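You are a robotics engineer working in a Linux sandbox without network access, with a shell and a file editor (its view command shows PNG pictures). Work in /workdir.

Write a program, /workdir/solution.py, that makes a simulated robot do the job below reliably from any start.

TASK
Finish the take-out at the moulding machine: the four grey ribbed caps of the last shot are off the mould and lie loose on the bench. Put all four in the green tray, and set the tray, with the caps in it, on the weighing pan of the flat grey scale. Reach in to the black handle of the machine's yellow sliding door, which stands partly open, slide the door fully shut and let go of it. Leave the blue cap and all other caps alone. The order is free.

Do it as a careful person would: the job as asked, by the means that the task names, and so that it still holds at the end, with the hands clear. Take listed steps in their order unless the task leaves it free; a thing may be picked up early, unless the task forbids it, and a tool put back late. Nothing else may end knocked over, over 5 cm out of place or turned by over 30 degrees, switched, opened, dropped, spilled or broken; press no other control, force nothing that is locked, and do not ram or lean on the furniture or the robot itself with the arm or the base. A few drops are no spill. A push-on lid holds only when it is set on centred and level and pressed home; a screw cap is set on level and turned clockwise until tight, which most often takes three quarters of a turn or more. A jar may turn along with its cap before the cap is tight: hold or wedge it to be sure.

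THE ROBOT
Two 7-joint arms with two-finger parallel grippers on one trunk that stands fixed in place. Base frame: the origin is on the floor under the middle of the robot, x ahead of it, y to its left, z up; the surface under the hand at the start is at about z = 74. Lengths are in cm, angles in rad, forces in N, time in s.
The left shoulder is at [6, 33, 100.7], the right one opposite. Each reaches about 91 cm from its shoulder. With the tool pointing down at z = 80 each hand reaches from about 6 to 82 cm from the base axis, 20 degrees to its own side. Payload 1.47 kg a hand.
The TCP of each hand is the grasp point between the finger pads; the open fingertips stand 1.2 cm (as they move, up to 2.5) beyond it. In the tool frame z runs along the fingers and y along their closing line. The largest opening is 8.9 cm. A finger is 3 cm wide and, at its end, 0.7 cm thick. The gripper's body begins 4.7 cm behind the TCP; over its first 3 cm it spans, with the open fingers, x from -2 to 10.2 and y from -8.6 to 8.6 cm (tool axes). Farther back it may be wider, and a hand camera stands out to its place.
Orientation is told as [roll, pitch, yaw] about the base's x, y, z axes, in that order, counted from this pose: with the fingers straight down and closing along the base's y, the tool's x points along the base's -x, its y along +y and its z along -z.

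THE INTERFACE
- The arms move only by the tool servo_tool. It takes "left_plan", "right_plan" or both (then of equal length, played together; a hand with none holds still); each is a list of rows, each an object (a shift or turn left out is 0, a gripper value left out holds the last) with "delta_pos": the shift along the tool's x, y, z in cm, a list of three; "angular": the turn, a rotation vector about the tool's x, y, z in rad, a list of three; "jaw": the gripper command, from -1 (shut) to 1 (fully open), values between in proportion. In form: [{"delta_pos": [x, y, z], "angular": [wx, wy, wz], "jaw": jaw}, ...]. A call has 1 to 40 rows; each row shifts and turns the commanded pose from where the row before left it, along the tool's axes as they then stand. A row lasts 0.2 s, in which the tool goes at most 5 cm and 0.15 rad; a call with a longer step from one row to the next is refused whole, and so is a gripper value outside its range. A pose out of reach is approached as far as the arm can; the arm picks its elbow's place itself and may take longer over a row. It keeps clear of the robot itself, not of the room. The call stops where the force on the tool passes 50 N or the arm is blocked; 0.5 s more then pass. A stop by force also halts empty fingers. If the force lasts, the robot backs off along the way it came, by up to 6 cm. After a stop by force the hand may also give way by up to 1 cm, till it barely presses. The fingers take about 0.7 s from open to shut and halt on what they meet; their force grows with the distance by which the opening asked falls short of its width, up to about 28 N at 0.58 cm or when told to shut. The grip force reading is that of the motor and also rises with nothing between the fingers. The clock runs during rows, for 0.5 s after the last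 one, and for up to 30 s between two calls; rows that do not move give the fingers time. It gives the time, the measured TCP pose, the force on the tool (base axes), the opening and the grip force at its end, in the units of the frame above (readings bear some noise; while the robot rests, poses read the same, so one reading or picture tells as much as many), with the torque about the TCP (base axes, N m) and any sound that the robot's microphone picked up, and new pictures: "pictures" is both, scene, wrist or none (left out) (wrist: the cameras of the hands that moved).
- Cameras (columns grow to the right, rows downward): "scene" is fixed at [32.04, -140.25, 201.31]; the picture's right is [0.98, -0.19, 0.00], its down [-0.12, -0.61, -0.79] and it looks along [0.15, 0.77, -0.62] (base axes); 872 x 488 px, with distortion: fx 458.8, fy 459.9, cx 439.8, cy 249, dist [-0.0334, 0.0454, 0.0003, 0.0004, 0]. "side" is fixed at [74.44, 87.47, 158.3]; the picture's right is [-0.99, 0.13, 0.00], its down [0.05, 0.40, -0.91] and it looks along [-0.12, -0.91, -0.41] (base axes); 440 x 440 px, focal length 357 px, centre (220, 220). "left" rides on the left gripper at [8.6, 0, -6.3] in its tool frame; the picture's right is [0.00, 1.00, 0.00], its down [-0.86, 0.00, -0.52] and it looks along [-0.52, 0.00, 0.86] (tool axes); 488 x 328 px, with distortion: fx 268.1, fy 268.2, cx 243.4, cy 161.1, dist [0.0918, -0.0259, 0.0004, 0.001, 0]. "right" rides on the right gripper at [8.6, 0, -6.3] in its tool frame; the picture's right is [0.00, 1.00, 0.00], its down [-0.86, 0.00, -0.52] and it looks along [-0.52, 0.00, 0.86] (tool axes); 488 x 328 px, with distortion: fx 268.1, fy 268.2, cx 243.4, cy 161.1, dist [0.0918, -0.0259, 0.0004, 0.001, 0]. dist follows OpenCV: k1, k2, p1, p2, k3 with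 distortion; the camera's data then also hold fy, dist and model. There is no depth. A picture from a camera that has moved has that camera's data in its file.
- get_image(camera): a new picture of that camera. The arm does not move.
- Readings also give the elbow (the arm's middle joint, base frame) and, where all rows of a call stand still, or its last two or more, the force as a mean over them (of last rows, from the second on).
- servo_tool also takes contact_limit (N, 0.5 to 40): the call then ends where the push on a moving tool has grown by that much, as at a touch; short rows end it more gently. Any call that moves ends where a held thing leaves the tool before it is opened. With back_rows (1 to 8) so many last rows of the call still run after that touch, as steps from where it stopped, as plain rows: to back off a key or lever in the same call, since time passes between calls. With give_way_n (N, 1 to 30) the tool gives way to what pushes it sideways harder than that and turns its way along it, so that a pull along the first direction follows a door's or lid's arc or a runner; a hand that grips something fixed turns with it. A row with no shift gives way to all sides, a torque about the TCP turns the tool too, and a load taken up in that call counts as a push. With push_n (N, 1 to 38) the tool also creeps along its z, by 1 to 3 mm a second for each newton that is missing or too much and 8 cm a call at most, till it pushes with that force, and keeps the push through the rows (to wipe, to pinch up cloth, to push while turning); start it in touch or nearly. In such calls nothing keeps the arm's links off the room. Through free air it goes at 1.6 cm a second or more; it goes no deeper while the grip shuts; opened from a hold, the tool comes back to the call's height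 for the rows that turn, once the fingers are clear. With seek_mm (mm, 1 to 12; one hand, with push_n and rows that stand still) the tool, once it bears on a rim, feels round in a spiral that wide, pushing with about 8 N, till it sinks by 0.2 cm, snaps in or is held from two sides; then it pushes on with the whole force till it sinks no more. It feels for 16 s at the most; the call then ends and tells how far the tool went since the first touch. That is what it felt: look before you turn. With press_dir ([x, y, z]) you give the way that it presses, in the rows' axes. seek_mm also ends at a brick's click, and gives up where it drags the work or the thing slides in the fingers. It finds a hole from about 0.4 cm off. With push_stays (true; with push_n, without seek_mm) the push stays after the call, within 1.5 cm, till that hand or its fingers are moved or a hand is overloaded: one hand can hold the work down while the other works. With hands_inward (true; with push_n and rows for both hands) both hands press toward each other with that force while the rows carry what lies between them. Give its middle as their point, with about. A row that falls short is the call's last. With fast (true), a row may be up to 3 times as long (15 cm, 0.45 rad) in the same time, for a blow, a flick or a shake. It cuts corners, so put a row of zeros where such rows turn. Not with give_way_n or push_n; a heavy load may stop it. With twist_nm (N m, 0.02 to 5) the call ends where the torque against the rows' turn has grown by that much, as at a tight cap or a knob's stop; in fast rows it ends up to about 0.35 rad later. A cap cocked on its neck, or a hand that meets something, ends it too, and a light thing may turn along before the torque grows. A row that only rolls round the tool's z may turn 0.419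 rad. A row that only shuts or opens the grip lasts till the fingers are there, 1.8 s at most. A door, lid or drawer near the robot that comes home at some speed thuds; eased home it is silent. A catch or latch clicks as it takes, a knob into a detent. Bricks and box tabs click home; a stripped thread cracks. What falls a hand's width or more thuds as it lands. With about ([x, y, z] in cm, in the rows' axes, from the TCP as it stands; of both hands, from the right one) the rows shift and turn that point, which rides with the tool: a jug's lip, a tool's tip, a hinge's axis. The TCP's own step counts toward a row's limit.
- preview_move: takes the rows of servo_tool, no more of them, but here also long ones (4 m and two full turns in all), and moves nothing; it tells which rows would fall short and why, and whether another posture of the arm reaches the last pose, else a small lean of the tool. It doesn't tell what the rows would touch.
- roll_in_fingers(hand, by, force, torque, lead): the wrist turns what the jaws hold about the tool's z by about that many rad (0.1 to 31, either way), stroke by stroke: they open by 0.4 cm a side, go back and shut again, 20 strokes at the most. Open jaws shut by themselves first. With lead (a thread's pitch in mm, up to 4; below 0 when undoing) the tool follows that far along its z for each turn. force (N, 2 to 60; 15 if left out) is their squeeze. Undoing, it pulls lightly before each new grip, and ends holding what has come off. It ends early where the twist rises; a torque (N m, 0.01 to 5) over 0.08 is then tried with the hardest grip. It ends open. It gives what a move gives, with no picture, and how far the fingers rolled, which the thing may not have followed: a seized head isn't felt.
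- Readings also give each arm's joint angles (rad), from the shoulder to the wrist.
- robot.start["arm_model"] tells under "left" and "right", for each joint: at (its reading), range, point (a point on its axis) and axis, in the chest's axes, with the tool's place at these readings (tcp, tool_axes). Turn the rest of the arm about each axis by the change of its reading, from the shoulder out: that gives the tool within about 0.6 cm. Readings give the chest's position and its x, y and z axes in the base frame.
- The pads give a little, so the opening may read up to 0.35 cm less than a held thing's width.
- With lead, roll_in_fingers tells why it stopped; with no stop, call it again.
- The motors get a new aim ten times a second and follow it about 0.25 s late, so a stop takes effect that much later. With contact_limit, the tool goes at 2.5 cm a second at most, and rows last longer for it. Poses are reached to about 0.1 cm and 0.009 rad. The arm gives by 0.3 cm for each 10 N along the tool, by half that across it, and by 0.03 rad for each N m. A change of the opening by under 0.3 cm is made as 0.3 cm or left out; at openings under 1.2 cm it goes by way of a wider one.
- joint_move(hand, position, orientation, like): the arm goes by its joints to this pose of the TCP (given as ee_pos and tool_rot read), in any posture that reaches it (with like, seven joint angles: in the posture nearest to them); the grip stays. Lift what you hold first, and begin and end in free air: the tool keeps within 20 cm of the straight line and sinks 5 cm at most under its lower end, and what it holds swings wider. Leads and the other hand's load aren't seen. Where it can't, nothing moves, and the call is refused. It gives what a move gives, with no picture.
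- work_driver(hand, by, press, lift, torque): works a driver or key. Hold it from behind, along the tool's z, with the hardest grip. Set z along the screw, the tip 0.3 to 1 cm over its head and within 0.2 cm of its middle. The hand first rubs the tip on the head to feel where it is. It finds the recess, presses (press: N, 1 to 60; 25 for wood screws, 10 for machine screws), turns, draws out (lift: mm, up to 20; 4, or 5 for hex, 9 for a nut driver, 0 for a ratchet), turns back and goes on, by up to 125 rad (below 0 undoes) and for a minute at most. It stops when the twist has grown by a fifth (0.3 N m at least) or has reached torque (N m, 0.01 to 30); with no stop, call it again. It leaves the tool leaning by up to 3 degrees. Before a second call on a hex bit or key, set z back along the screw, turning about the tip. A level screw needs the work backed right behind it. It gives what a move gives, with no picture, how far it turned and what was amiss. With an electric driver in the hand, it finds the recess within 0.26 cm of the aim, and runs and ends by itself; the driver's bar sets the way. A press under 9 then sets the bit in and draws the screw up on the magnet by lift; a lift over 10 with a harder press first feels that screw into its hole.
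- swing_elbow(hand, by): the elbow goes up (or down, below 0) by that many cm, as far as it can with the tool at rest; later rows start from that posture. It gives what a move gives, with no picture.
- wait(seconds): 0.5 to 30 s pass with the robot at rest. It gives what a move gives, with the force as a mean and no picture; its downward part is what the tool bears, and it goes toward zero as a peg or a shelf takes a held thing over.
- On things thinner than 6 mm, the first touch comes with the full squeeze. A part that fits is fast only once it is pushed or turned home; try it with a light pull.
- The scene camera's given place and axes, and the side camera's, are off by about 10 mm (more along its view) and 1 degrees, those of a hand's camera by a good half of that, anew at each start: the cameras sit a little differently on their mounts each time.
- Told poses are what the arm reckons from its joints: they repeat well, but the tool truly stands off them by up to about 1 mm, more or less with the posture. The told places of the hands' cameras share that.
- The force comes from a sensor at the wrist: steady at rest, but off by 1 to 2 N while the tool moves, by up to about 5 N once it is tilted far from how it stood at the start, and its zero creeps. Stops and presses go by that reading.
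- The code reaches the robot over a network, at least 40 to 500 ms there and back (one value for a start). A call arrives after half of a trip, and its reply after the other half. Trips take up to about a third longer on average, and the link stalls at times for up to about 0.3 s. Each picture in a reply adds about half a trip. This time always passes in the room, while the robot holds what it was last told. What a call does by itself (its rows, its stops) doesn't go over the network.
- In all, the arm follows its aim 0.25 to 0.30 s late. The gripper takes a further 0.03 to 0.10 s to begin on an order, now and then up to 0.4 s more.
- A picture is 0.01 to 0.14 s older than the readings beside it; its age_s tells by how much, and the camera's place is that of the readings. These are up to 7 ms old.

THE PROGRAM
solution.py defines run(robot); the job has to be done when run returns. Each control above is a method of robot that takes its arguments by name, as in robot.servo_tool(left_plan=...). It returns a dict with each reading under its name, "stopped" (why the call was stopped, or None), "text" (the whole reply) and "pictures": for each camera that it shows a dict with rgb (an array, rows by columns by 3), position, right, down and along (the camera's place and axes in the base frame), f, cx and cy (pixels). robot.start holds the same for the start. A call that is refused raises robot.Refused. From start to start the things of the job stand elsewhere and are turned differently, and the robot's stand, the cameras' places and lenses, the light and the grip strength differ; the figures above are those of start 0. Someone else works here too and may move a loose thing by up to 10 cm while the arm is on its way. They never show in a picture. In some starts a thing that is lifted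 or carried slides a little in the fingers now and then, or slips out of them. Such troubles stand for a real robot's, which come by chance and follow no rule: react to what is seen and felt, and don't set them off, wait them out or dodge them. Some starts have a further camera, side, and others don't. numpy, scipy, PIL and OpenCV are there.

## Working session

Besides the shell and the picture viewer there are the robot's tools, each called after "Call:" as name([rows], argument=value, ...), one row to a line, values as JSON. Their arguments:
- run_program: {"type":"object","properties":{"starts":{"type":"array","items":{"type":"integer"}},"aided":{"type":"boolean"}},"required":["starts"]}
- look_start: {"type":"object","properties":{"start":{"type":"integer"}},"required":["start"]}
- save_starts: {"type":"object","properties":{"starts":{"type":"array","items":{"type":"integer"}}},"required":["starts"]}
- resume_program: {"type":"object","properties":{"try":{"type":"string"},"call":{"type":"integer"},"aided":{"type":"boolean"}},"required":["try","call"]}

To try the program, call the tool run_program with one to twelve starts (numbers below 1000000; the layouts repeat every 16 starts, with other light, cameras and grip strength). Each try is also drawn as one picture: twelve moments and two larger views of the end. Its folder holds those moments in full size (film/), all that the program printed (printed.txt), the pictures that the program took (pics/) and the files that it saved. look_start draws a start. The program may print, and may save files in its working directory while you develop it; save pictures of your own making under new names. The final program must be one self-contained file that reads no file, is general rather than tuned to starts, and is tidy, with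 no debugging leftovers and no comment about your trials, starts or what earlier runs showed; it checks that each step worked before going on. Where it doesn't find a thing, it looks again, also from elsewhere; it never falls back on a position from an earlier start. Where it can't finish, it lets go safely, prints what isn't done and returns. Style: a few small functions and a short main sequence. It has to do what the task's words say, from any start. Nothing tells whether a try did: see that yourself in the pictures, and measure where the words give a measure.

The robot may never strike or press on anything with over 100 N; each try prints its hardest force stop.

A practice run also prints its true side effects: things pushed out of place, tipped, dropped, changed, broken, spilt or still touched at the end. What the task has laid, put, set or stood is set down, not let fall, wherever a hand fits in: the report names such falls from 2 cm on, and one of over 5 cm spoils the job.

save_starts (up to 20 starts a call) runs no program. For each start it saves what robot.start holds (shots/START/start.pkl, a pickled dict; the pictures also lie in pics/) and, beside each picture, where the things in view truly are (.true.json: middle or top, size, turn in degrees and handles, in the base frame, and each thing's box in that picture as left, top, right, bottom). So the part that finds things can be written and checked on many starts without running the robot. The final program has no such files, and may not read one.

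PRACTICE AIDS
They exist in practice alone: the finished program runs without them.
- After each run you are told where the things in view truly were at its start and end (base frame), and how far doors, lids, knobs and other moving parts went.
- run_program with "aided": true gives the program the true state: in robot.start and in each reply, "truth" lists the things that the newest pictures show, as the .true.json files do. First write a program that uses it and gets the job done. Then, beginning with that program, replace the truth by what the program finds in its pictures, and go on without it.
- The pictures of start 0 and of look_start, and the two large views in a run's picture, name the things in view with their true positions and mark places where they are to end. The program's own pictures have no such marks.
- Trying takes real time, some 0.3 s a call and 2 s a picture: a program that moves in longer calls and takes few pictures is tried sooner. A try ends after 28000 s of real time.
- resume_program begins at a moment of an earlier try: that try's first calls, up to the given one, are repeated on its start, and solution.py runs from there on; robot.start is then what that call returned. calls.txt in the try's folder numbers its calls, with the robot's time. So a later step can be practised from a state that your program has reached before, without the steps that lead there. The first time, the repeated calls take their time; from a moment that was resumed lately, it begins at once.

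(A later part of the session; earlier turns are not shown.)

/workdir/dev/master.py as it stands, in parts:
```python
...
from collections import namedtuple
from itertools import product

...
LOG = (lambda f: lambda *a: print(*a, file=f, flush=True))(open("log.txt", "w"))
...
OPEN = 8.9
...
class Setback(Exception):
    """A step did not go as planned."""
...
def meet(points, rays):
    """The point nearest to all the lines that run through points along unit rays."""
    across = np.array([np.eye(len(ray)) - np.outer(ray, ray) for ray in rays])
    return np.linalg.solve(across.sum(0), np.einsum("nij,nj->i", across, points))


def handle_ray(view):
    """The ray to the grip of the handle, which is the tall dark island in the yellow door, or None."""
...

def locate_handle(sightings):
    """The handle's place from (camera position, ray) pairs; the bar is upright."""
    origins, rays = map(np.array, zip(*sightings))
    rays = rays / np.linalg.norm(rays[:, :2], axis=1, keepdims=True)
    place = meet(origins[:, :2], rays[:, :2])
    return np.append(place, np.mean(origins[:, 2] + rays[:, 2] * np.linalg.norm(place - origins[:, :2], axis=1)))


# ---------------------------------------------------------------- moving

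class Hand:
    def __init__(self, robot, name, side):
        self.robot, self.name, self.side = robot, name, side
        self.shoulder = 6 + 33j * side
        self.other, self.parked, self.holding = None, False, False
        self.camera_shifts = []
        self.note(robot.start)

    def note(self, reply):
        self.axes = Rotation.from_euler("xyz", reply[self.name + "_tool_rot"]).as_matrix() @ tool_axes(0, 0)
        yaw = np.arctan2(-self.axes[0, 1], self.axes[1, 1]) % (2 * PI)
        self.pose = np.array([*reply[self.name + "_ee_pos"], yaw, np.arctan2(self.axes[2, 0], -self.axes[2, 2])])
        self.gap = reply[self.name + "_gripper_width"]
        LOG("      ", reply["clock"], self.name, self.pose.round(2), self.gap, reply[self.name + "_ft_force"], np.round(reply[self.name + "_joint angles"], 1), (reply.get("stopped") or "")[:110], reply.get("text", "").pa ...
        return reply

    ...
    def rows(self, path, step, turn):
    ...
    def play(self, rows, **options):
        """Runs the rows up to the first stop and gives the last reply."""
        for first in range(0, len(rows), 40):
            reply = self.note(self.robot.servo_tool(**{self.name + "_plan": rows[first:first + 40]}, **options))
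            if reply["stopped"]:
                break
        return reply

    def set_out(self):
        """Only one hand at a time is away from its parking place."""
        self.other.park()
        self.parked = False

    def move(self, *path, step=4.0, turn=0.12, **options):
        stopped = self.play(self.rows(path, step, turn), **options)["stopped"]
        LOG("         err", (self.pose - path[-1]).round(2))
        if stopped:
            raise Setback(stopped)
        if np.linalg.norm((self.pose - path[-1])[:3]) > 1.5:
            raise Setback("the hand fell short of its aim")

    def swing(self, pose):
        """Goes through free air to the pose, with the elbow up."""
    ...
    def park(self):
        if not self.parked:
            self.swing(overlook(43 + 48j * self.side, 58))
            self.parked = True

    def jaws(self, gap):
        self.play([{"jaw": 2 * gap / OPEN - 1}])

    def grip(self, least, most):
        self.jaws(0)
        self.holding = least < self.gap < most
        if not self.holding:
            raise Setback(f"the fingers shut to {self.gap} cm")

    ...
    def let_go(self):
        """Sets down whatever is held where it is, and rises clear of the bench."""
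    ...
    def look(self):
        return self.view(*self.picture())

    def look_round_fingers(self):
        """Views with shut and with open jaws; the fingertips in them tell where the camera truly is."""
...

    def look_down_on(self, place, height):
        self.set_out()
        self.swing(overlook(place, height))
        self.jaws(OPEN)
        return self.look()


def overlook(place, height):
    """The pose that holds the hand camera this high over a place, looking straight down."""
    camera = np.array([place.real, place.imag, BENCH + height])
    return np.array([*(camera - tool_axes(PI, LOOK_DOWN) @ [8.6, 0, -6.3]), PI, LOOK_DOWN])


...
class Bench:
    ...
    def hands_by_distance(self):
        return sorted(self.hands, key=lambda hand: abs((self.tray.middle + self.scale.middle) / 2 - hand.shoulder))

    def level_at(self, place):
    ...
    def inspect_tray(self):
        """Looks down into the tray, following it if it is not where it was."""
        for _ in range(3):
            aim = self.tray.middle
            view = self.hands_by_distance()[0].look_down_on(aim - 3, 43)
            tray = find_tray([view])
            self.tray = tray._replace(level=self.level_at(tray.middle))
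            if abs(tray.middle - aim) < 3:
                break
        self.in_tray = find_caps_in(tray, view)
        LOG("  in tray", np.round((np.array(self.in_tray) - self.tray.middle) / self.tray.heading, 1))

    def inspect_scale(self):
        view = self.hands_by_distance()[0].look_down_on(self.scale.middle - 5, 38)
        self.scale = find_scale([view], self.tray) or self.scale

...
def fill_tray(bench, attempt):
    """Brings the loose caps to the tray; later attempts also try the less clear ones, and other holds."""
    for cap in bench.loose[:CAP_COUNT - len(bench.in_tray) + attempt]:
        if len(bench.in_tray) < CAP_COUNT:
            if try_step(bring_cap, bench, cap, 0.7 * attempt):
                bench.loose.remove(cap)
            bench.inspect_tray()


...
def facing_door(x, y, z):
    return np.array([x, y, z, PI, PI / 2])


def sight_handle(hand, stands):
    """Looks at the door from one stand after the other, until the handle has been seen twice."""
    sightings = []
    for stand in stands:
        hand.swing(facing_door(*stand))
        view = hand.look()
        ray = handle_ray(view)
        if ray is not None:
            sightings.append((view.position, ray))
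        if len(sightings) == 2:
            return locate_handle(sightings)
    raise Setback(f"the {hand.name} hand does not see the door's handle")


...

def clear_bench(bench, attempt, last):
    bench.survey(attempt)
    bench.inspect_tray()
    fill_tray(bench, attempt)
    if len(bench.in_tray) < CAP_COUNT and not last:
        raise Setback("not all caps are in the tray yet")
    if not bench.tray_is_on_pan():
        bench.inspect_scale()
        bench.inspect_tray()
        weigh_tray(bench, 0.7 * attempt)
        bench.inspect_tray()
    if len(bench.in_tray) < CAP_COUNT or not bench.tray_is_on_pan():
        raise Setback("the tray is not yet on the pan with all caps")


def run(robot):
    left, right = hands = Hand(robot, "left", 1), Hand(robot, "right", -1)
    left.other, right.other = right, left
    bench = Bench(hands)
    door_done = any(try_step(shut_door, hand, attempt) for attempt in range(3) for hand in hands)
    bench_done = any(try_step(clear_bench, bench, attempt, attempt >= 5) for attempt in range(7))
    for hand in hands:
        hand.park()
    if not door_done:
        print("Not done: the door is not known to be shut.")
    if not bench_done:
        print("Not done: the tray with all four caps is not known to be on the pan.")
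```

```bash
cd /workdir && python3 - <<'EOF'
s=open('dev/master.py').read()
def rep(a,b):
    global s
    assert s.count(a)==1,(s.count(a),a)
    s=s.replace(a,b)
a=s.index('def locate_handle(sightings):'); b=s.index('# ---------------------------------------------------------------- moving')
s=s[:a]+'''def find_handle(views):
    """The handle's place from the first two of the views that show it; the bar is upright."""
    sightings = list(islice(((v.position, ray) for v in views if (ray := handle_ray(v)) is not None), 2))
    if len(sightings) < 2:
        raise Setback("the door's handle is not in sight")
    origins, rays = map(np.array, zip(*sightings))
    rays = rays / np.linalg.norm(rays[:, :2], axis=1, keepdims=True)
    place = meet(origins[:, :2], rays[:, :2])
    return np.append(place, np.mean(origins[:, 2] + rays[:, 2] * np.linalg.norm(place - origins[:, :2], axis=1)))


'''+s[b:]
rep("from itertools import product","from itertools import islice, product")
rep('''        self.other, self.parked, self.holding = None, False, False
''','''        self.other, self.parked, self.holding, self.heard_click = None, False, False, False
''')
rep('''        self.gap = reply[self.name + "_gripper_width"]
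''','''        self.gap = reply[self.name + "_gripper_width"]
        self.heard_click |= "click" in reply.get("text", "")
''')
rep('''    def look_down_on(self, place, height):
        self.set_out()
        self.swing(overlook(place, height))
        self.jaws(OPEN)
        return self.look()

''','''    def look_from(self, pose):
        self.set_out()
        self.swing(pose)
        if self.gap < OPEN - 0.3:
            self.jaws(OPEN)
        return self.look()


def nearest(hands, place):
    """The hands, the one whose shoulder is nearer to the place first."""
    return sorted(hands, key=lambda hand: abs(place - hand.shoulder))

''')
rep('''        return sorted(self.hands, key=lambda hand: abs((self.tray.middle + self.scale.middle) / 2 - hand.shoulder))
''','''        return nearest(self.hands, (self.tray.middle + self.scale.middle) / 2)
''')
rep("look_down_on(aim - 3, 43)","look_from(overlook(aim - 3, 43))")
rep("look_down_on(self.scale.middle - 5, 38)","look_from(overlook(self.scale.middle - 5, 38))")
a=s.index('def sight_handle(hand, stands):'); b=s.index('def clear_bench')
s=s[:a]+'''def distant_views(hands, shift):
    """Views along the machine's front, each taken only when it is asked for."""
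    for y in range(34 + shift, -50, -16):
        yield nearest(hands, 1j * y)[0].look_from(facing_door(50, y, 135))


def close_views(hand, x, y):
    for aside in (6, -6, 1):
        hand.move(facing_door(x - 22, y + aside, 129))
        yield hand.look()


def slide_home(hand):
    """Slides the held door slowly to the right, till it has clicked and stands at its stop."""
    hand.heard_click = False
    for _ in range(8):
        start = hand.pose[1]
        stopped = hand.play(hand.rows([hand.pose - [0, 11.9, 0, 0, 0]], 0.3, 0.12), contact_limit=26)["stopped"]
        LOG("door", round(start - hand.pose[1], 1), bool(stopped), hand.heard_click)
        if hand.heard_click and stopped:
            return hand.pose[1]
        if start - hand.pose[1] < 0.3:
            break
    raise Setback("the door has not latched")


def shut_door(hands, attempt):
    x, y, _ = find_handle(distant_views(hands, -4 * attempt))
    hand = nearest(hands, 1j * (y - 10))[0]
    hand.park()
    hand.look_round_fingers()
    hand.set_out()
    hand.swing(facing_door(x - 22, y + 6, 129))
    hold = facing_door(*find_handle(close_views(hand, x, y)))
    LOG("handle", round(x, 1), round(y, 1), hold.round(1))
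    hand.move(hold - [12, 0, 0, 0, 0])
    try:
        hand.move(hold, step=0.5, contact_limit=10)
        hand.grip(2.5, 5)
        stop = slide_home(hand)
    finally:
        hand.holding = False
        hand.jaws(OPEN)
        hand.play(hand.rows([hand.pose - [12, 0, 0, 0, 0]], 0.5, 0.12), contact_limit=20)
    if abs(find_handle(close_views(hand, hold[0], stop))[1] - stop) > 2:
        raise Setback("the door has not stayed shut")


# ---------------------------------------------------------------- the job

def try_step(hands, step, *arguments):
    """Runs a step and tells whether it worked; either way it ends with the hands empty and clear."""
    try:
        step(*arguments)
        return True
    except (Setback, hands[0].robot.Refused) as setback:
        print(f"{step.__name__}: {setback}")
        LOG(f"SETBACK {step.__name__}: {setback}")
        return False
    finally:
        for hand in hands:
            hand.let_go()


'''+s[b:]
rep("try_step(bring_cap, bench, cap, 0.7 * attempt)","try_step(bench.hands, bring_cap, bench, cap, 0.7 * attempt)")
rep('''    door_done = any(try_step(shut_door, hand, attempt) for attempt in range(3) for hand in hands)
    bench_done = any(try_step(clear_bench, bench, attempt, attempt >= 5) for attempt in range(7))
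''','''    for hand in hands:
        hand.park()
    door_done = any(try_step(hands, shut_door, hands, attempt) for attempt in range(4))
    bench_done = any(try_step(hands, clear_bench, bench, attempt, attempt >= 5) for attempt in range(7))
''')
open('dev/master.py','w').write(s); open('solution.py','w').write(s)
EOF
grep -h "SETBACK\|REFUSED\|preview fails" runs/011*/log.txt | sort | uniq -c; grep -h " left -\?[0-9.]*$" runs/011*/log.txt | awk '{print $2}' | sort -n | tr '\n' ' '; echo; grep -h "misfit" runs/011*/log.txt | tr '\n' ' '; grep -h -B2 "^survey" runs/011*/log.txt | grep -v survey | grep peaks | cut -c1-200
```

```text
      2 SETBACK shut_door: the door has not latched
      7 SETBACK shut_door: the left hand does not see the door's handle
      2 SETBACK shut_door: the right hand does not see the door's handle
-0.16 -0.14 -0.14 -0.14 -0.13 -0.12 -0.11 -0.1 -0.1 -0.1 -0.1 -0.09 -0.09 -0.09 -0.08 -0.07 -0.07 -0.06 -0.06 -0.06 -0.05 -0.04 -0.04 -0.04 -0.04 -0.03 -0.03 -0.02 -0.01 -0.01 -0.0 0.0 0.0 0.05 0.05 0.06 0.06 0.07 0.07 0.08 0.08 0.08 0.08 0.09 0.09 0.1 0.1 0.1 0.11 0.11 0.11 0.12 0.13 0.13 0.14 0.15 0.15 0.17 0.17 0.18 0.57 0.6 0.6 0.92 0.93 0.93 0.96 0.97 0.99 0.99 0.99 1.0 1.01 1.01 1.02 1.03 1.05 1.05 1.05 1.06 1.07 1.07 1.07 1.09 1.09 1.11 1.12 1.15 1.16 1.16 1.17 1.19 1.19 1.21 1.21 1.21 1.21 1.22 1.22 1.22 1.22 1.23 1.23 1.24 1.25 1.26 1.27 1.33 3.06 3.1 3.1 3.1 3.16 3.19 3.2 3.22 3.22 3.26 3.48 3.61 
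  misfit 0 291   misfit 0 347   misfit 0 315   misfit 15 300   misfit 0 304   misfit 0 300   misfit 0 328   misfit 0 333   misfit 0 316   misfit 0 324   misfit 0 318   misfit 0 346   peaks 22.2+2.8j:0.71 28.2+49.4j:0.69 29.2+15.0j:0.69 34.8-4.2j:0.62
  peaks 27.6+49.4j:0.72 28.6+14.0j:0.70 21.6+3.4j:0.69 34.6-3.8j:0.68
  peaks 26.8+48.6j:0.74 23.4+26.0j:0.73 26.8+16.8j:0.66 21.8-13.6j:0.61
  peaks 26.2+48.6j:0.77 22.6+26.4j:0.71 26.4+17.4j:0.69 21.0-12.4j:0.60
  peaks 29.8+19.2j:0.73 24.2+46.0j:0.69 23.0-0.6j:0.69 36.8+58.4j:0.57
  peaks 29.4+19.4j:0.74 22.4-0.2j:0.70 23.6+47.0j:0.70 36.6+58.8j:0.60
  peaks 26.8-18.8j:0.69 26.0-48.8j:0.65 23.2-5.6j:0.58 33.8+48.6j:0.47
  peaks 26.0-19.0j:0.75 25.4-48.4j:0.70 22.6-6.2j:0.57 33.2+48.0j:0.53 46.8-33.6j:0.42
  peaks 30.2-52.8j:0.72 30.0-16.4j:0.69 33.6+49.6j:0.62 22.4-29.8j:0.61 37.6+15.0j:0.61 23.0-24.8j:0.43
  peaks 29.4-16.2j:0.71 29.8-54.0j:0.71 33.4+49.6j:0.64 37.4+13.8j:0.62 22.2-29.0j:0.62
  peaks 26.2-6.0j:0.79 26.2-50.2j:0.74 30.4+5.6j:0.65 41.8-37.0j:0.55
  peaks 25.4-5.6j:0.77 25.6-51.4j:0.73 30.2+5.2j:0.64 42.0-37.8j:0.56
  peaks 25.8+29.2j:0.75 25.4-14.0j:0.71 20.8+15.4j:0.67 24.0+42.2j:0.59
  peaks 25.2+29.8j:0.72 24.8-12.4j:0.72 20.4+16.2j:0.70 23.4+43.2j:0.64
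  peaks 35.0-37.8j:0.73 33.6-16.2j:0.71 21.6-22.4j:0.68 21.8-42.8j:0.65 34.0+48.4j:0.53
  peaks 33.2-16.2j:0.79 33.8-36.8j:0.75 21.0-21.8j:0.65 21.4-43.4j:0.65 33.8+48.2j:0.54 30.8+64.0j:0.25
  peaks 28.2-45.8j:0.72 23.8-15.0j:0.70 35.4+7.6j:0.70 47.2-38.6j:0.56
  peaks 35.0+7.4j:0.77 23.0-15.0j:0.73 27.8-46.8j:0.71 47.2-38.4j:0.55 39.6+45.2j:0.26
  peaks 33.2-11.2j:0.84 27.0-29.6j:0.78 24.2-44.6j:0.66 41.0-36.2j:0.60
  peaks 32.8-11.0j:0.84 26.4-29.0j:0.77 23.8-45.6j:0.67 41.0-35.6j:0.60
  peaks 29.8-8.2j:0.71 27.8+28.8j:0.69 31.6+60.6j:0.58 46.8-13.0j:0.53
  peaks 29.2-6.8j:0.73 27.2+29.2j:0.70 31.4+61.0j:0.58 47.0-11.8j:0.54
  peaks 28.2-4.0j:0.78 29.0-41.8j:0.71 43.2-23.4j:0.59 40.0-69.4j:0.50
  peaks 27.8-4.6j:0.77 28.4-41.6j:0.71 43.2-24.6j:0.62 39.8-70.0j:0.48 39.0+45.0j:0.36
```

Call:
run_program(starts=[200,201,202,203,204,205,206,207,208,209,210,211])

```text
start 200: the program ran to its end; ended at 311 s after 147 calls; force stops 0; side effects: none; picture: runs/016_start200/film.png
truly, at the start (base frame, cm): moulded cap from the upper near mould core middle [26.6, 48.8, 75.3], turned 161.0 degrees; green cap tray middle [51.4, 40.2, 75.7], turned -105.0 degrees; moulded cap from the upper far mould core middle [23.0, 26.8, 75.3], turned 168.0 degrees; moulded cap from the lower near mould core middle [26.4, 17.1, 75.3], turned -49.0 degrees; moulded cap from the lower far mould core middle [21.4, -11.6, 75.3], turned -102.0 degrees; bench scale pan top [52.8, 3.0, 75.8], turned -90.0 degrees; yellow safety door middle [95.6, 83.6, 151.0], slid to 20.0 (shut 0.0, open 82.0)
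truly, at the end (base frame, cm): moulded cap from the upper near mould core middle [59.0, -4.7, 77.5], turned 129.0 degrees; green cap tray middle [54.6, 3.1, 77.5], turned -90.0 degrees; moulded cap from the upper far mould core middle [59.1, 10.2, 77.5], turned -155.0 degrees; moulded cap from the lower near mould core middle [49.9, 10.4, 77.5], turned 23.0 degrees; moulded cap from the lower far mould core middle [49.9, -4.5, 77.5], turned -30.0 degrees; bench scale pan top [52.8, 3.0, 75.8], turned -90.0 degrees; yellow safety door middle [95.6, 63.6, 151.0], slid to -0.0 (shut 0.0, open 82.0)
truly, parts that move: yellow safety door slides from 0 (shut) to 820 (open) mm: 200 at the start, -0 to 200 on the way, -0 at the end; mould open key slides from 0 (shut) to 2 (open) mm: -0 at the start, -0 to -0 on the way, -0 at the end; nozzle in key slides from 0 (shut) to 2 (open) mm: -0 at the start, -0 to -0 on the way, -0 at the end; semi-auto key slides from 0 (shut) to 2 (open) mm: -0 at the start, -0 to -0 on the way, -0 at the end; lube key slides from 0 (shut) to 2 (open) mm: -0 at the start, -0 to -0 on the way, -0 at the end; cycle start key slides from 0 (shut) to 2 (open) mm: -0 at the start, -0 to -0 on the way, -0 at the end; temperature minus key slides from 0 (shut) to 2 (open) mm: -0 at the start, -0 to -0 on the way, -0 at the end; dose minus key slides from 0 (shut) to 2 (open) mm: -0 at the start, -0 to -0 on the way, -0 at the end

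start 201: the program ran to its end; ended at 272 s after 147 calls; force stops 0; side effects: none; picture: runs/016_start201/film.png
truly, at the start (base frame, cm): moulded cap from the upper near mould core middle [36.4, 58.4, 75.3], turned -147.0 degrees; green cap tray middle [51.2, 32.8, 75.7], turned -97.0 degrees; moulded cap from the upper far mould core middle [23.5, 47.1, 75.3], turned -12.0 degrees; moulded cap from the lower near mould core middle [22.2, 0.1, 75.3], turned -111.0 degrees; moulded cap from the lower far mould core middle [29.3, 19.2, 75.3], turned -14.0 degrees; bench scale pan top [52.8, 3.0, 75.8], turned -90.0 degrees; yellow safety door middle [95.6, 83.6, 151.0], slid to 20.0 (shut 0.0, open 82.0)
truly, at the end (base frame, cm): moulded cap from the upper near mould core middle [49.9, 10.6, 77.5], turned -163.0 degrees; green cap tray middle [54.4, 3.2, 77.5], turned -90.0 degrees; moulded cap from the upper far mould core middle [58.7, -4.7, 77.5], turned -40.0 degrees; moulded cap from the lower near mould core middle [58.6, 10.6, 77.5], turned -47.0 degrees; moulded cap from the lower far mould core middle [49.6, -4.4, 77.5], turned -8.0 degrees; bench scale pan top [52.8, 3.0, 75.8], turned -90.0 degrees; yellow safety door middle [95.6, 63.6, 151.0], slid to -0.0 (shut 0.0, open 82.0)
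truly, parts that move: yellow safety door slides from 0 (shut) to 820 (open) mm: 200 at the start, -0 to 200 on the way, -0 at the end; mould open key slides from 0 (shut) to 2 (open) mm: -0 at the start, -0 to -0 on the way, -0 at the end; nozzle in key slides from 0 (shut) to 2 (open) mm: -0 at the start, -0 to -0 on the way, -0 at the end; semi-auto key slides from 0 (shut) to 2 (open) mm: -0 at the start, -0 to -0 on the way, -0 at the end; lube key slides from 0 (shut) to 2 (open) mm: -0 at the start, -0 to -0 on the way, -0 at the end; cycle start key slides from 0 (shut) to 2 (open) mm: -0 at the start, -0 to -0 on the way, -0 at the end; temperature minus key slides from 0 (shut) to 2 (open) mm: -0 at the start, -0 to -0 on the way, -0 at the end; dose minus key slides from 0 (shut) to 2 (open) mm: -0 at the start, -0 to -0 on the way, -0 at the end

start 202: the program ran to its end; ended at 313 s after 155 calls; force stops 0; side effects: none; picture: runs/016_start202/film.png
truly, at the start (base frame, cm): moulded cap from the upper near mould core middle [22.3, -6.5, 75.3], turned -33.0 degrees; green cap tray middle [47.9, -5.6, 75.7], turned 93.0 degrees; moulded cap from the upper far mould core middle [26.2, -18.9, 75.3], turned 0.0 degrees; moulded cap from the lower near mould core middle [47.1, -33.1, 75.3], turned 168.0 degrees; moulded cap from the lower far mould core middle [25.7, -48.6, 75.3], turned -146.0 degrees; bench scale pan top [52.8, -47.0, 75.8], turned -90.0 degrees; yellow safety door middle [95.6, 33.6, 151.0], slid to 20.0 (shut 0.0, open 82.0)
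truly, at the end (base frame, cm): moulded cap from the upper near mould core middle [59.1, -54.5, 77.5], turned -1.0 degrees; green cap tray middle [54.4, -47.0, 77.5], turned 90.0 degrees; moulded cap from the upper far mould core middle [49.9, -54.6, 77.5], turned -3.0 degrees; moulded cap from the lower near mould core middle [50.0, -39.5, 77.5], turned -96.0 degrees; moulded cap from the lower far mould core middle [59.2, -39.6, 77.5], turned -80.0 degrees; bench scale pan top [52.8, -47.0, 75.8], turned -90.0 degrees; yellow safety door middle [95.6, 13.6, 151.0], slid to -0.0 (shut 0.0, open 82.0)
truly, parts that move: yellow safety door slides from 0 (shut) to 820 (open) mm: 200 at the start, 0 to 200 on the way, -0 at the end; mould open key slides from 0 (shut) to 2 (open) mm: -0 at the start, -0 to -0 on the way, -0 at the end; semi-auto key slides from 0 (shut) to 2 (open) mm: -0 at the start, -0 to -0 on the way, -0 at the end; cycle start key slides from 0 (shut) to 2 (open) mm: -0 at the start, -0 to -0 on the way, -0 at the end; temp page key slides from 0 (shut) to 2 (open) mm: -0 at the start, -0 to -0 on the way, -0 at the end; emergency stop button slides from 0 (shut) to 6 (open) mm: 0 at the start, 0 to 0 on the way, 0 at the end; count page key slides from 0 (shut) to 2 (open) mm: -0 at the start, -0 to -0 on the way, -0 at the end; power off button slides from 0 (shut) to 3 (open) mm: -0 at the start, -0 to -0 on the way, -0 at the end

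start 203: the program ran to its end; ended at 277 s after 147 calls; force stops 0; side effects: none; picture: runs/016_start203/film.png
truly, at the start (base frame, cm): moulded cap from the upper near mould core middle [31.1, 61.6, 75.3], turned 54.0 degrees; green cap tray middle [52.8, 45.1, 75.7], turned -88.0 degrees; moulded cap from the upper far mould core middle [26.9, 29.6, 75.3], turned -50.0 degrees; moulded cap from the lower near mould core middle [29.4, -6.3, 75.3], turned 85.0 degrees; moulded cap from the lower far mould core middle [47.6, -11.0, 75.3], turned 26.0 degrees; bench scale pan top [52.8, 3.0, 75.8], turned -90.0 degrees; yellow safety door middle [95.6, 83.6, 151.0], slid to 20.0 (shut 0.0, open 82.0)
truly, at the end (base frame, cm): moulded cap from the upper near mould core middle [49.5, -4.5, 77.5], turned 40.0 degrees; green cap tray middle [54.2, 2.8, 77.5], turned -90.0 degrees; moulded cap from the upper far mould core middle [58.8, 10.5, 77.5], turned -7.0 degrees; moulded cap from the lower near mould core middle [49.7, 10.4, 77.5], turned 174.0 degrees; moulded cap from the lower far mould core middle [58.5, -4.6, 77.5], turned 126.0 degrees; bench scale pan top [52.8, 3.0, 75.8], turned -90.0 degrees; yellow safety door middle [95.6, 63.6, 151.0], slid to 0.0 (shut 0.0, open 82.0)
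truly, parts that move: yellow safety door slides from 0 (shut) to 820 (open) mm: 200 at the start, -0 to 200 on the way, 0 at the end; dose minus key slides from 0 (shut) to 2 (open) mm: -0 at the start, -0 to -0 on the way, -0 at the end; temp page key slides from 0 (shut) to 2 (open) mm: -0 at the start, -0 to -0 on the way, -0 at the end; emergency stop button slides from 0 (shut) to 6 (open) mm: 0 at the start, 0 to 0 on the way, 0 at the end; power off button slides from 0 (shut) to 3 (open) mm: -0 at the start, -0 to -0 on the way, -0 at the end; cool page key slides from 0 (shut) to 2 (open) mm: -0 at the start, -0 to -0 on the way, -0 at the end; mould open key slides from 0 (shut) to 2 (open) mm: -0 at the start, -0 to -0 on the way, -0 at the end; nozzle in key slides from 0 (shut) to 2 (open) mm: -0 at the start, -0 to -0 on the way, -0 at the end

start 204: the program ran to its end; ended at 289 s after 156 calls; force stops 0; side effects: none; picture: runs/016_start204/film.png
truly, at the start (base frame, cm): moulded cap from the upper near mould core middle [27.8, -5.2, 75.3], turned -80.0 degrees; green cap tray middle [54.8, -2.2, 75.7], turned -52.0 degrees; moulded cap from the upper far mould core middle [43.5, -25.6, 75.3], turned -97.0 degrees; moulded cap from the lower near mould core middle [28.1, -41.6, 75.3], turned 98.0 degrees; moulded cap from the lower far mould core middle [39.5, -70.8, 75.3], turned -104.0 degrees; bench scale pan top [52.8, -57.0, 75.8], turned -90.0 degrees; yellow safety door middle [95.6, 23.6, 151.0], slid to 20.0 (shut 0.0, open 82.0)
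truly, at the end (base frame, cm): moulded cap from the upper near mould core middle [50.5, -64.4, 77.5], turned -164.0 degrees; green cap tray middle [54.7, -57.0, 77.5], turned -90.0 degrees; moulded cap from the upper far mould core middle [50.0, -49.3, 77.5], turned -100.0 degrees; moulded cap from the lower near mould core middle [59.2, -64.1, 77.5], turned 94.0 degrees; moulded cap from the lower far mould core middle [59.2, -49.3, 77.5], turned -28.0 degrees; bench scale pan top [52.8, -57.0, 75.8], turned -90.0 degrees; yellow safety door middle [95.6, 3.6, 151.0], slid to 0.0 (shut 0.0, open 82.0)
truly, parts that move: yellow safety door slides from 0 (shut) to 820 (open) mm: 200 at the start, 0 to 200 on the way, 0 at the end; mould open key slides from 0 (shut) to 2 (open) mm: -0 at the start, -0 to -0 on the way, -0 at the end; nozzle in key slides from 0 (shut) to 2 (open) mm: -0 at the start, -0 to -0 on the way, -0 at the end; semi-auto key slides from 0 (shut) to 2 (open) mm: -0 at the start, -0 to -0 on the way, -0 at the end; lube key slides from 0 (shut) to 2 (open) mm: -0 at the start, -0 to -0 on the way, -0 at the end; cycle start key slides from 0 (shut) to 2 (open) mm: -0 at the start, -0 to -0 on the way, -0 at the end; temperature minus key slides from 0 (shut) to 2 (open) mm: -0 at the start, -0 to -0 on the way, -0 at the end; dose minus key slides from 0 (shut) to 2 (open) mm: -0 at the start, -0 to -0 on the way, -0 at the end

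start 205: the program ran to its end; ended at 290 s after 155 calls; force stops 0; side effects: none; picture: runs/016_start205/film.png
truly, at the start (base frame, cm): moulded cap from the upper near mould core middle [37.6, 13.2, 75.3], turned 35.0 degrees; green cap tray middle [49.0, -15.0, 75.7], turned -90.0 degrees; moulded cap from the upper far mould core middle [29.3, -15.7, 75.3], turned 29.0 degrees; moulded cap from the lower near mould core middle [21.6, -28.2, 75.3], turned -87.0 degrees; moulded cap from the lower far mould core middle [29.5, -53.9, 75.3], turned 172.0 degrees; bench scale pan top [52.8, -47.0, 75.8], turned -90.0 degrees; yellow safety door middle [95.6, 33.6, 151.0], slid to 20.0 (shut 0.0, open 82.0)
truly, at the end (base frame, cm): moulded cap from the upper near mould core middle [50.0, -54.4, 77.5], turned 10.0 degrees; green cap tray middle [54.4, -46.8, 77.5], turned -90.0 degrees; moulded cap from the upper far mould core middle [58.7, -39.4, 77.5], turned 29.0 degrees; moulded cap from the lower near mould core middle [58.6, -54.5, 77.5], turned -76.0 degrees; moulded cap from the lower far mould core middle [49.6, -39.4, 77.5], turned -122.0 degrees; bench scale pan top [52.8, -47.0, 75.8], turned -90.0 degrees; yellow safety door middle [95.6, 13.6, 151.0], slid to -0.0 (shut 0.0, open 82.0)
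truly, parts that move: yellow safety door slides from 0 (shut) to 820 (open) mm: 200 at the start, -0 to 200 on the way, -0 at the end; mould open key slides from 0 (shut) to 2 (open) mm: -0 at the start, -0 to -0 on the way, -0 at the end; nozzle in key slides from 0 (shut) to 2 (open) mm: -0 at the start, -0 to -0 on the way, -0 at the end; semi-auto key slides from 0 (shut) to 2 (open) mm: -0 at the start, -0 to -0 on the way, -0 at the end; lube key slides from 0 (shut) to 2 (open) mm: -0 at the start, -0 to -0 on the way, -0 at the end; cycle start key slides from 0 (shut) to 2 (open) mm: -0 at the start, -0 to -0 on the way, -0 at the end; temperature minus key slides from 0 (shut) to 2 (open) mm: -0 at the start, -0 to -0 on the way, -0 at the end; dose minus key slides from 0 (shut) to 2 (open) mm: -0 at the start, -0 to -0 on the way, -0 at the end

start 206: the program ran to its end; ended at 334 s after 155 calls; force stops 0; side effects: none; picture: runs/016_start206/film.png
truly, at the start (base frame, cm): moulded cap from the upper near mould core middle [29.7, 5.6, 75.3], turned -138.0 degrees; green cap tray middle [49.4, -15.3, 75.7], turned 75.0 degrees; moulded cap from the upper far mould core middle [25.0, -5.6, 75.3], turned -83.0 degrees; moulded cap from the lower near mould core middle [41.7, -38.4, 75.3], turned 102.0 degrees; moulded cap from the lower far mould core middle [25.1, -51.9, 75.3], turned -71.0 degrees; bench scale pan top [52.8, -52.0, 75.8], turned -90.0 degrees; yellow safety door middle [95.6, 28.6, 151.0], slid to 20.0 (shut 0.0, open 82.0)
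truly, at the end (base frame, cm): moulded cap from the upper near mould core middle [59.6, -44.6, 77.5], turned -159.0 degrees; green cap tray middle [54.8, -52.0, 77.5], turned 90.0 degrees; moulded cap from the upper far mould core middle [50.4, -59.6, 77.5], turned -91.0 degrees; moulded cap from the lower near mould core middle [50.7, -44.5, 77.5], turned -164.0 degrees; moulded cap from the lower far mould core middle [59.6, -59.7, 77.5], turned -11.0 degrees; bench scale pan top [52.8, -52.0, 75.8], turned -90.0 degrees; yellow safety door middle [95.6, 8.6, 151.0], slid to 0.0 (shut 0.0, open 82.0)
truly, parts that move: yellow safety door slides from 0 (shut) to 820 (open) mm: 200 at the start, 0 to 200 on the way, 0 at the end; mould open key slides from 0 (shut) to 2 (open) mm: -0 at the start, -0 to -0 on the way, -0 at the end; nozzle in key slides from 0 (shut) to 2 (open) mm: -0 at the start, -0 to -0 on the way, -0 at the end; semi-auto key slides from 0 (shut) to 2 (open) mm: -0 at the start, -0 to -0 on the way, -0 at the end; lube key slides from 0 (shut) to 2 (open) mm: -0 at the start, -0 to -0 on the way, -0 at the end; cycle start key slides from 0 (shut) to 2 (open) mm: -0 at the start, -0 to -0 on the way, -0 at the end; temperature minus key slides from 0 (shut) to 2 (open) mm: -0 at the start, -0 to -0 on the way, -0 at the end; dose minus key slides from 0 (shut) to 2 (open) mm: -0 at the start, -0 to -0 on the way, -0 at the end

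start 207: the program ran to its end; ended at 277 s after 147 calls; force stops 0; side effects: none; picture: runs/016_start207/film.png
truly, at the start (base frame, cm): moulded cap from the upper near mould core middle [22.5, 43.5, 75.3], turned -6.0 degrees; green cap tray middle [44.2, 34.5, 75.7], turned -75.0 degrees; moulded cap from the upper far mould core middle [24.5, 29.8, 75.3], turned 120.0 degrees; moulded cap from the lower near mould core middle [20.6, 16.5, 75.3], turned -81.0 degrees; moulded cap from the lower far mould core middle [25.1, -12.6, 75.3], turned 103.0 degrees; bench scale pan top [52.8, 3.0, 75.8], turned -90.0 degrees; yellow safety door middle [95.6, 83.6, 151.0], slid to 20.0 (shut 0.0, open 82.0)
truly, at the end (base frame, cm): moulded cap from the upper near mould core middle [58.8, 10.3, 77.5], turned -33.0 degrees; green cap tray middle [54.5, 2.9, 77.5], turned -90.0 degrees; moulded cap from the upper far mould core middle [49.7, -4.6, 77.5], turned 105.0 degrees; moulded cap from the lower near mould core middle [49.8, 10.2, 77.5], turned -29.0 degrees; moulded cap from the lower far mould core middle [58.7, -4.8, 77.5], turned 99.0 degrees; bench scale pan top [52.8, 3.0, 75.8], turned -90.0 degrees; yellow safety door middle [95.6, 63.6, 151.0], slid to -0.0 (shut 0.0, open 82.0)
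truly, parts that move: yellow safety door slides from 0 (shut) to 820 (open) mm: 200 at the start, -0 to 200 on the way, -0 at the end; mould open key slides from 0 (shut) to 2 (open) mm: -0 at the start, -0 to -0 on the way, -0 at the end; nozzle in key slides from 0 (shut) to 2 (open) mm: -0 at the start, -0 to -0 on the way, -0 at the end; semi-auto key slides from 0 (shut) to 2 (open) mm: -0 at the start, -0 to -0 on the way, -0 at the end; lube key slides from 0 (shut) to 2 (open) mm: -0 at the start, -0 to -0 on the way, -0 at the end; cycle start key slides from 0 (shut) to 2 (open) mm: -0 at the start, -0 to -0 on the way, -0 at the end; temperature minus key slides from 0 (shut) to 2 (open) mm: -0 at the start, -0 to -0 on the way, -0 at the end; dose minus key slides from 0 (shut) to 2 (open) mm: -0 at the start, -0 to -0 on the way, -0 at the end

start 208: the program ran to its end; ended at 306 s after 156 calls; force stops 0; side effects: none; picture: runs/016_start208/film.png
truly, at the start (base frame, cm): moulded cap from the upper near mould core middle [21.4, -24.4, 75.3], turned -103.0 degrees; green cap tray middle [65.3, -9.1, 75.7], turned 171.0 degrees; moulded cap from the upper far mould core middle [33.0, -46.6, 75.3], turned -151.0 degrees; moulded cap from the lower near mould core middle [39.1, -23.7, 75.3], turned 121.0 degrees; moulded cap from the lower far mould core middle [26.8, -63.6, 75.3], turned -29.0 degrees; bench scale pan top [52.8, -57.0, 75.8], turned -90.0 degrees; yellow safety door middle [95.6, 23.6, 151.0], slid to 20.0 (shut 0.0, open 82.0)
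truly, at the end (base frame, cm): moulded cap from the upper near mould core middle [50.5, -49.3, 77.5], turned 142.0 degrees; green cap tray middle [54.7, -56.9, 77.5], turned 90.0 degrees; moulded cap from the upper far mould core middle [59.5, -49.0, 77.5], turned -151.0 degrees; moulded cap from the lower near mould core middle [50.6, -64.4, 77.5], turned 74.0 degrees; moulded cap from the lower far mould core middle [59.4, -64.0, 77.5], turned -1.0 degrees; bench scale pan top [52.8, -57.0, 75.8], turned -90.0 degrees; yellow safety door middle [95.6, 3.6, 151.0], slid to 0.0 (shut 0.0, open 82.0)
truly, parts that move: yellow safety door slides from 0 (shut) to 820 (open) mm: 200 at the start, 0 to 200 on the way, 0 at the end; mould open key slides from 0 (shut) to 2 (open) mm: -0 at the start, -0 to -0 on the way, -0 at the end; nozzle in key slides from 0 (shut) to 2 (open) mm: -0 at the start, -0 to -0 on the way, -0 at the end; semi-auto key slides from 0 (shut) to 2 (open) mm: -0 at the start, -0 to -0 on the way, -0 at the end; lube key slides from 0 (shut) to 2 (open) mm: -0 at the start, -0 to -0 on the way, -0 at the end; cycle start key slides from 0 (shut) to 2 (open) mm: -0 at the start, -0 to -0 on the way, -0 at the end; temperature minus key slides from 0 (shut) to 2 (open) mm: -0 at the start, -0 to -0 on the way, -0 at the end; dose minus key slides from 0 (shut) to 2 (open) mm: -0 at the start, -0 to -0 on the way, -0 at the end

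start 209: the program ran to its end; ended at 332 s after 147 calls; force stops 0; side effects: none; picture: runs/016_start209/film.png
truly, at the start (base frame, cm): moulded cap from the upper near mould core middle [22.5, 50.4, 75.3], turned 144.0 degrees; green cap tray middle [50.7, 42.2, 75.7], turned 71.0 degrees; moulded cap from the upper far mould core middle [22.4, 29.4, 75.3], turned -68.0 degrees; moulded cap from the lower near mould core middle [51.0, 18.9, 75.3], turned -7.0 degrees; moulded cap from the lower far mould core middle [39.4, -18.4, 75.3], turned -142.0 degrees; bench scale pan top [52.8, 3.0, 75.8], turned -90.0 degrees; yellow safety door middle [95.6, 83.6, 151.0], slid to 20.0 (shut 0.0, open 82.0)
truly, at the end (base frame, cm): moulded cap from the upper near mould core middle [59.8, 10.1, 77.5], turned 172.0 degrees; green cap tray middle [54.8, 2.9, 77.5], turned 90.0 degrees; moulded cap from the upper far mould core middle [50.6, -4.7, 77.5], turned -38.0 degrees; moulded cap from the lower near mould core middle [50.4, 10.1, 77.5], turned 47.0 degrees; moulded cap from the lower far mould core middle [58.2, -5.2, 77.5], turned -67.0 degrees; bench scale pan top [52.8, 3.0, 75.8], turned -90.0 degrees; yellow safety door middle [95.6, 63.6, 151.0], slid to -0.0 (shut 0.0, open 82.0)
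truly, parts that move: yellow safety door slides from 0 (shut) to 820 (open) mm: 200 at the start, 0 to 200 on the way, -0 at the end; temp page key slides from 0 (shut) to 2 (open) mm: -0 at the start, -0 to -0 on the way, -0 at the end; emergency stop button slides from 0 (shut) to 6 (open) mm: 0 at the start, 0 to 0 on the way, 0 at the end; power off button slides from 0 (shut) to 3 (open) mm: -0 at the start, -0 to -0 on the way, -0 at the end; power on button slides from 0 (shut) to 3 (open) mm: -0 at the start, -0 to -0 on the way, -0 at the end; mould open key slides from 0 (shut) to 2 (open) mm: -0 at the start, -0 to -0 on the way, -0 at the end; nozzle in key slides from 0 (shut) to 2 (open) mm: -0 at the start, -0 to -0 on the way, -0 at the end; semi-auto key slides from 0 (shut) to 2 (open) mm: -0 at the start, -0 to -0 on the way, -0 at the end

start 210: the program ran to its end; ended at 290 s after 155 calls; force stops 0; side effects: none; picture: runs/016_start210/film.png
truly, at the start (base frame, cm): moulded cap from the upper near mould core middle [33.2, -16.1, 75.3], turned 78.0 degrees; green cap tray middle [49.0, -15.0, 75.7], turned -90.0 degrees; moulded cap from the upper far mould core middle [21.0, -21.1, 75.3], turned -145.0 degrees; moulded cap from the lower near mould core middle [33.9, -36.8, 75.3], turned -90.0 degrees; moulded cap from the lower far mould core middle [21.1, -43.9, 75.3], turned 121.0 degrees; bench scale pan top [52.8, -47.0, 75.8], turned -90.0 degrees; yellow safety door middle [95.6, 33.6, 151.0], slid to 20.0 (shut 0.0, open 82.0)
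truly, at the end (base frame, cm): moulded cap from the upper near mould core middle [49.9, -39.9, 77.5], turned 89.0 degrees; green cap tray middle [54.5, -46.9, 77.5], turned -90.0 degrees; moulded cap from the upper far mould core middle [58.6, -55.2, 77.5], turned -146.0 degrees; moulded cap from the lower near mould core middle [58.8, -40.2, 77.5], turned -45.0 degrees; moulded cap from the lower far mould core middle [49.7, -55.1, 77.5], turned -171.0 degrees; bench scale pan top [52.8, -47.0, 75.8], turned -90.0 degrees; yellow safety door middle [95.6, 13.6, 151.0], slid to -0.0 (shut 0.0, open 82.0)
truly, parts that move: yellow safety door slides from 0 (shut) to 820 (open) mm: 200 at the start, -0 to 200 on the way, -0 at the end; temp page key slides from 0 (shut) to 2 (open) mm: -0 at the start, -0 to -0 on the way, -0 at the end; emergency stop button slides from 0 (shut) to 6 (open) mm: 0 at the start, 0 to 0 on the way, 0 at the end; count page key slides from 0 (shut) to 2 (open) mm: -0 at the start, -0 to -0 on the way, -0 at the end; power off button slides from 0 (shut) to 3 (open) mm: -0 at the start, -0 to -0 on the way, -0 at the end; speed minus key slides from 0 (shut) to 2 (open) mm: -0 at the start, -0 to -0 on the way, -0 at the end; ejector retract key slides from 0 (shut) to 2 (open) mm: -0 at the start, -0 to -0 on the way, -0 at the end; slow jog key slides from 0 (shut) to 2 (open) mm: -0 at the start, -0 to -0 on the way, -0 at the end

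start 211: the program ran to its end; ended at 331 s after 156 calls; force stops 0; side effects: none; picture: runs/016_start211/film.png
truly, at the start (base frame, cm): moulded cap from the upper near mould core middle [35.0, 7.5, 75.3], turned -142.0 degrees; green cap tray middle [45.1, -14.4, 75.7], turned 178.0 degrees; moulded cap from the upper far mould core middle [23.0, -15.3, 75.3], turned -94.0 degrees; moulded cap from the lower near mould core middle [47.3, -38.3, 75.3], turned -54.0 degrees; moulded cap from the lower far mould core middle [27.5, -47.7, 75.3], turned -171.0 degrees; bench scale pan top [52.8, -52.0, 75.8], turned -90.0 degrees; yellow safety door middle [95.6, 28.6, 151.0], slid to 20.0 (shut 0.0, open 82.0)
truly, at the end (base frame, cm): moulded cap from the upper near mould core middle [50.6, -44.0, 77.5], turned 130.0 degrees; green cap tray middle [54.9, -51.8, 77.5], turned 91.0 degrees; moulded cap from the upper far mould core middle [59.8, -43.8, 77.5], turned -169.0 degrees; moulded cap from the lower near mould core middle [50.9, -59.0, 77.5], turned -16.0 degrees; moulded cap from the lower far mould core middle [60.1, -58.8, 77.5], turned -166.0 degrees; bench scale pan top [52.8, -52.0, 75.8], turned -90.0 degrees; yellow safety door middle [95.6, 8.6, 151.0], slid to -0.0 (shut 0.0, open 82.0)
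truly, parts that move: yellow safety door slides from 0 (shut) to 820 (open) mm: 200 at the start, -0 to 200 on the way, -0 at the end; mould open key slides from 0 (shut) to 2 (open) mm: -0 at the start, -0 to -0 on the way, -0 at the end; nozzle in key slides from 0 (shut) to 2 (open) mm: -0 at the start, -0 to -0 on the way, -0 at the end; semi-auto key slides from 0 (shut) to 2 (open) mm: -0 at the start, -0 to -0 on the way, -0 at the end; lube key slides from 0 (shut) to 2 (open) mm: -0 at the start, -0 to -0 on the way, -0 at the end; cycle start key slides from 0 (shut) to 2 (open) mm: -0 at the start, -0 to -0 on the way, -0 at the end; temperature minus key slides from 0 (shut) to 2 (open) mm: -0 at the start, -0 to -0 on the way, -0 at the end; dose minus key slides from 0 (shut) to 2 (open) mm: -0 at the start, -0 to -0 on the way, -0 at the end
```

View /workdir/runs/016_start209/film.png

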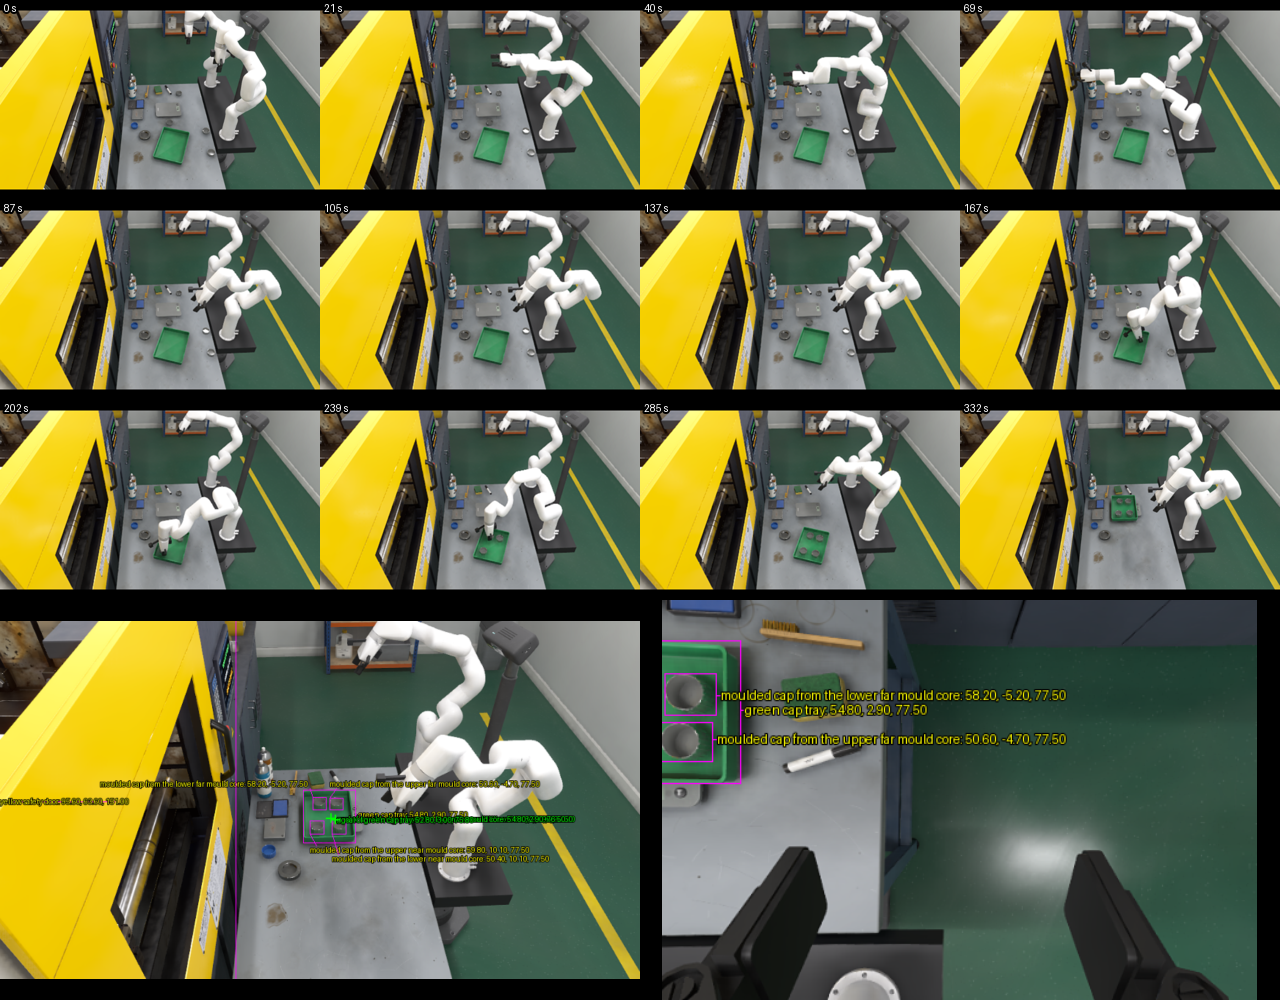

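```bash
cd /workdir; for d in runs/016*; do grep -A0 "^handle" $d/log.txt | cut -c1-60 | tr '\n' ' '; grep -B1 "^door" $d/log.txt | grep -v "^door\|--" | sed 's/.*\] \[/[/; s/stopped.*//' | tr '\n' ' '; grep "^door" $d/log.txt | tr '\n' ' '; echo; done; grep -h "SETBACK\|REFUSED\|preview fails" runs/016*/log.txt | sort | uniq -c; grep -h " left -\?[0-9.]*$" runs/016*/log.txt | awk '{print $2}' | sort -n | awk '$1>0.3' | tr '\n' ' '
```

```text
handle 89.6 35.2 [ 90.5  35.7 122.1   3.1   1.6] [-2.8 -0.9  2.2  0.9 -0.9 -0.2  1.6]   [-2.6 -0.9  2.3  0.8 -0.8 -0.   1.4]  door 10.8 False False door 9.2 True True 
handle 90.2 35.4 [ 90.5  35.6 121.8   3.1   1.6] [-2.8 -0.9  2.2  0.9 -0.9 -0.3  1.6]   [-2.6 -0.9  2.3  0.8 -0.8 -0.   1.5]  door 11.0 False False door 9.0 True True 
handle 89.7 -14.3 [ 90.4 -14.1 122.1   3.1   1.6] [ 0.4  1.  -0.5  0.7  1.7 -0.1 -1.2]   [ 0.3  0.9 -0.5  0.8  2.1  0.1 -1.7]  door 10.6 False False door 9.4 True True 
handle 90.2 36.4 [ 90.9  35.6 121.8   3.1   1.6] [-2.6 -1.1  2.2  0.7  1.7  0.  -0.9]   [-2.5 -1.3  1.8  0.6  1.3  0.1 -0. ]  door 11.0 False False door 9.0 True True 
handle 88.3 -23.0 [ 90.8 -24.  121.6   3.1   1.6] [-0.1  0.9 -0.1  0.7 -1.4 -0.2  1.5]   [-0.5  1.   0.6  0.7 -1.1 -0.1  0.6]  door 10.7 False False door 9.2 True True 
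handle 91.0 -14.4 [ 90.5 -14.3 121.8   3.1   1.6] [ 0.4  1.  -0.4  0.7  1.6 -0.1 -1.3]   [ 0.2  0.9 -0.3  0.8  2.   0.  -1.8]  door 11.2 False False door 8.8 True True 
handle 87.6 -18.4 [ 90.7 -19.2 122.1   3.1   1.6] [-0.1  0.9  0.2  0.7 -1.9 -0.   1.7]   [-0.4  1.   0.5  0.7 -1.4 -0.1  0.9]  door 10.6 False False door 9.3 True True 
handle 91.5 35.7 [ 90.3  35.8 121.9   3.1   1.6] [-2.5 -1.2  1.9  0.8  1.9  0.1 -0.9]   [-2.5 -1.3  1.6  0.7  1.4  0.2 -0.1]  door 10.8 False False door 9.3 True True 
handle 93.7 -24.7 [ 90.5 -24.  122.2   3.1   1.6] [-0.2  0.9  0.1  0.7 -1.6 -0.2  1.5]   [-0.5  1.1  0.8  0.8 -1.1 -0.1  0.5]  door 10.6 False False door 9.3 True True 
handle 90.6 35.4 [ 90.6  35.8 122.3   3.1   1.6] [-2.6 -1.1  2.2  0.7  1.7  0.  -0.9]   [-2.5 -1.3  1.8  0.7  1.2  0.1 -0. ]  door 10.5 False False door 9.5 True True 
handle 88.0 -13.8 [ 90.5 -14.5 121.6   3.1   1.6] [-0.1  0.8  0.2  0.7 -1.9  0.   1.8]   [-0.2  0.9  0.2  0.7 -1.7 -0.1  1.6]  door 11.2 False False door 8.8 True True 
handle 87.2 -18.7 [ 90.7 -19.3 121.3   3.1   1.6] [ 0.1  0.8 -0.   1.1  0.2 -0.3 -0.2]   [-0.3  0.9  0.4  1.  -0.2 -0.3 -0.1]  door 10.9 False False door 9.2 True True 
0.56 0.78 0.94 0.96 0.97 0.97 0.99 1.0 1.0 1.01 1.01 1.01 1.01 1.02 1.02 1.02 1.03 1.04 1.05 1.05 1.07 1.07 1.07 1.08 1.09 1.09 1.11 1.13 1.14 1.15 1.19 1.19 1.2 1.2 1.2 1.21 1.21 1.22 1.22 1.22 1.22 1.23 1.23 1.23 1.25 1.26 1.28 1.29 2.99 3.07 3.08 3.08 3.12 3.13 3.17 3.2 3.21 3.22 3.3 3.95 
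```

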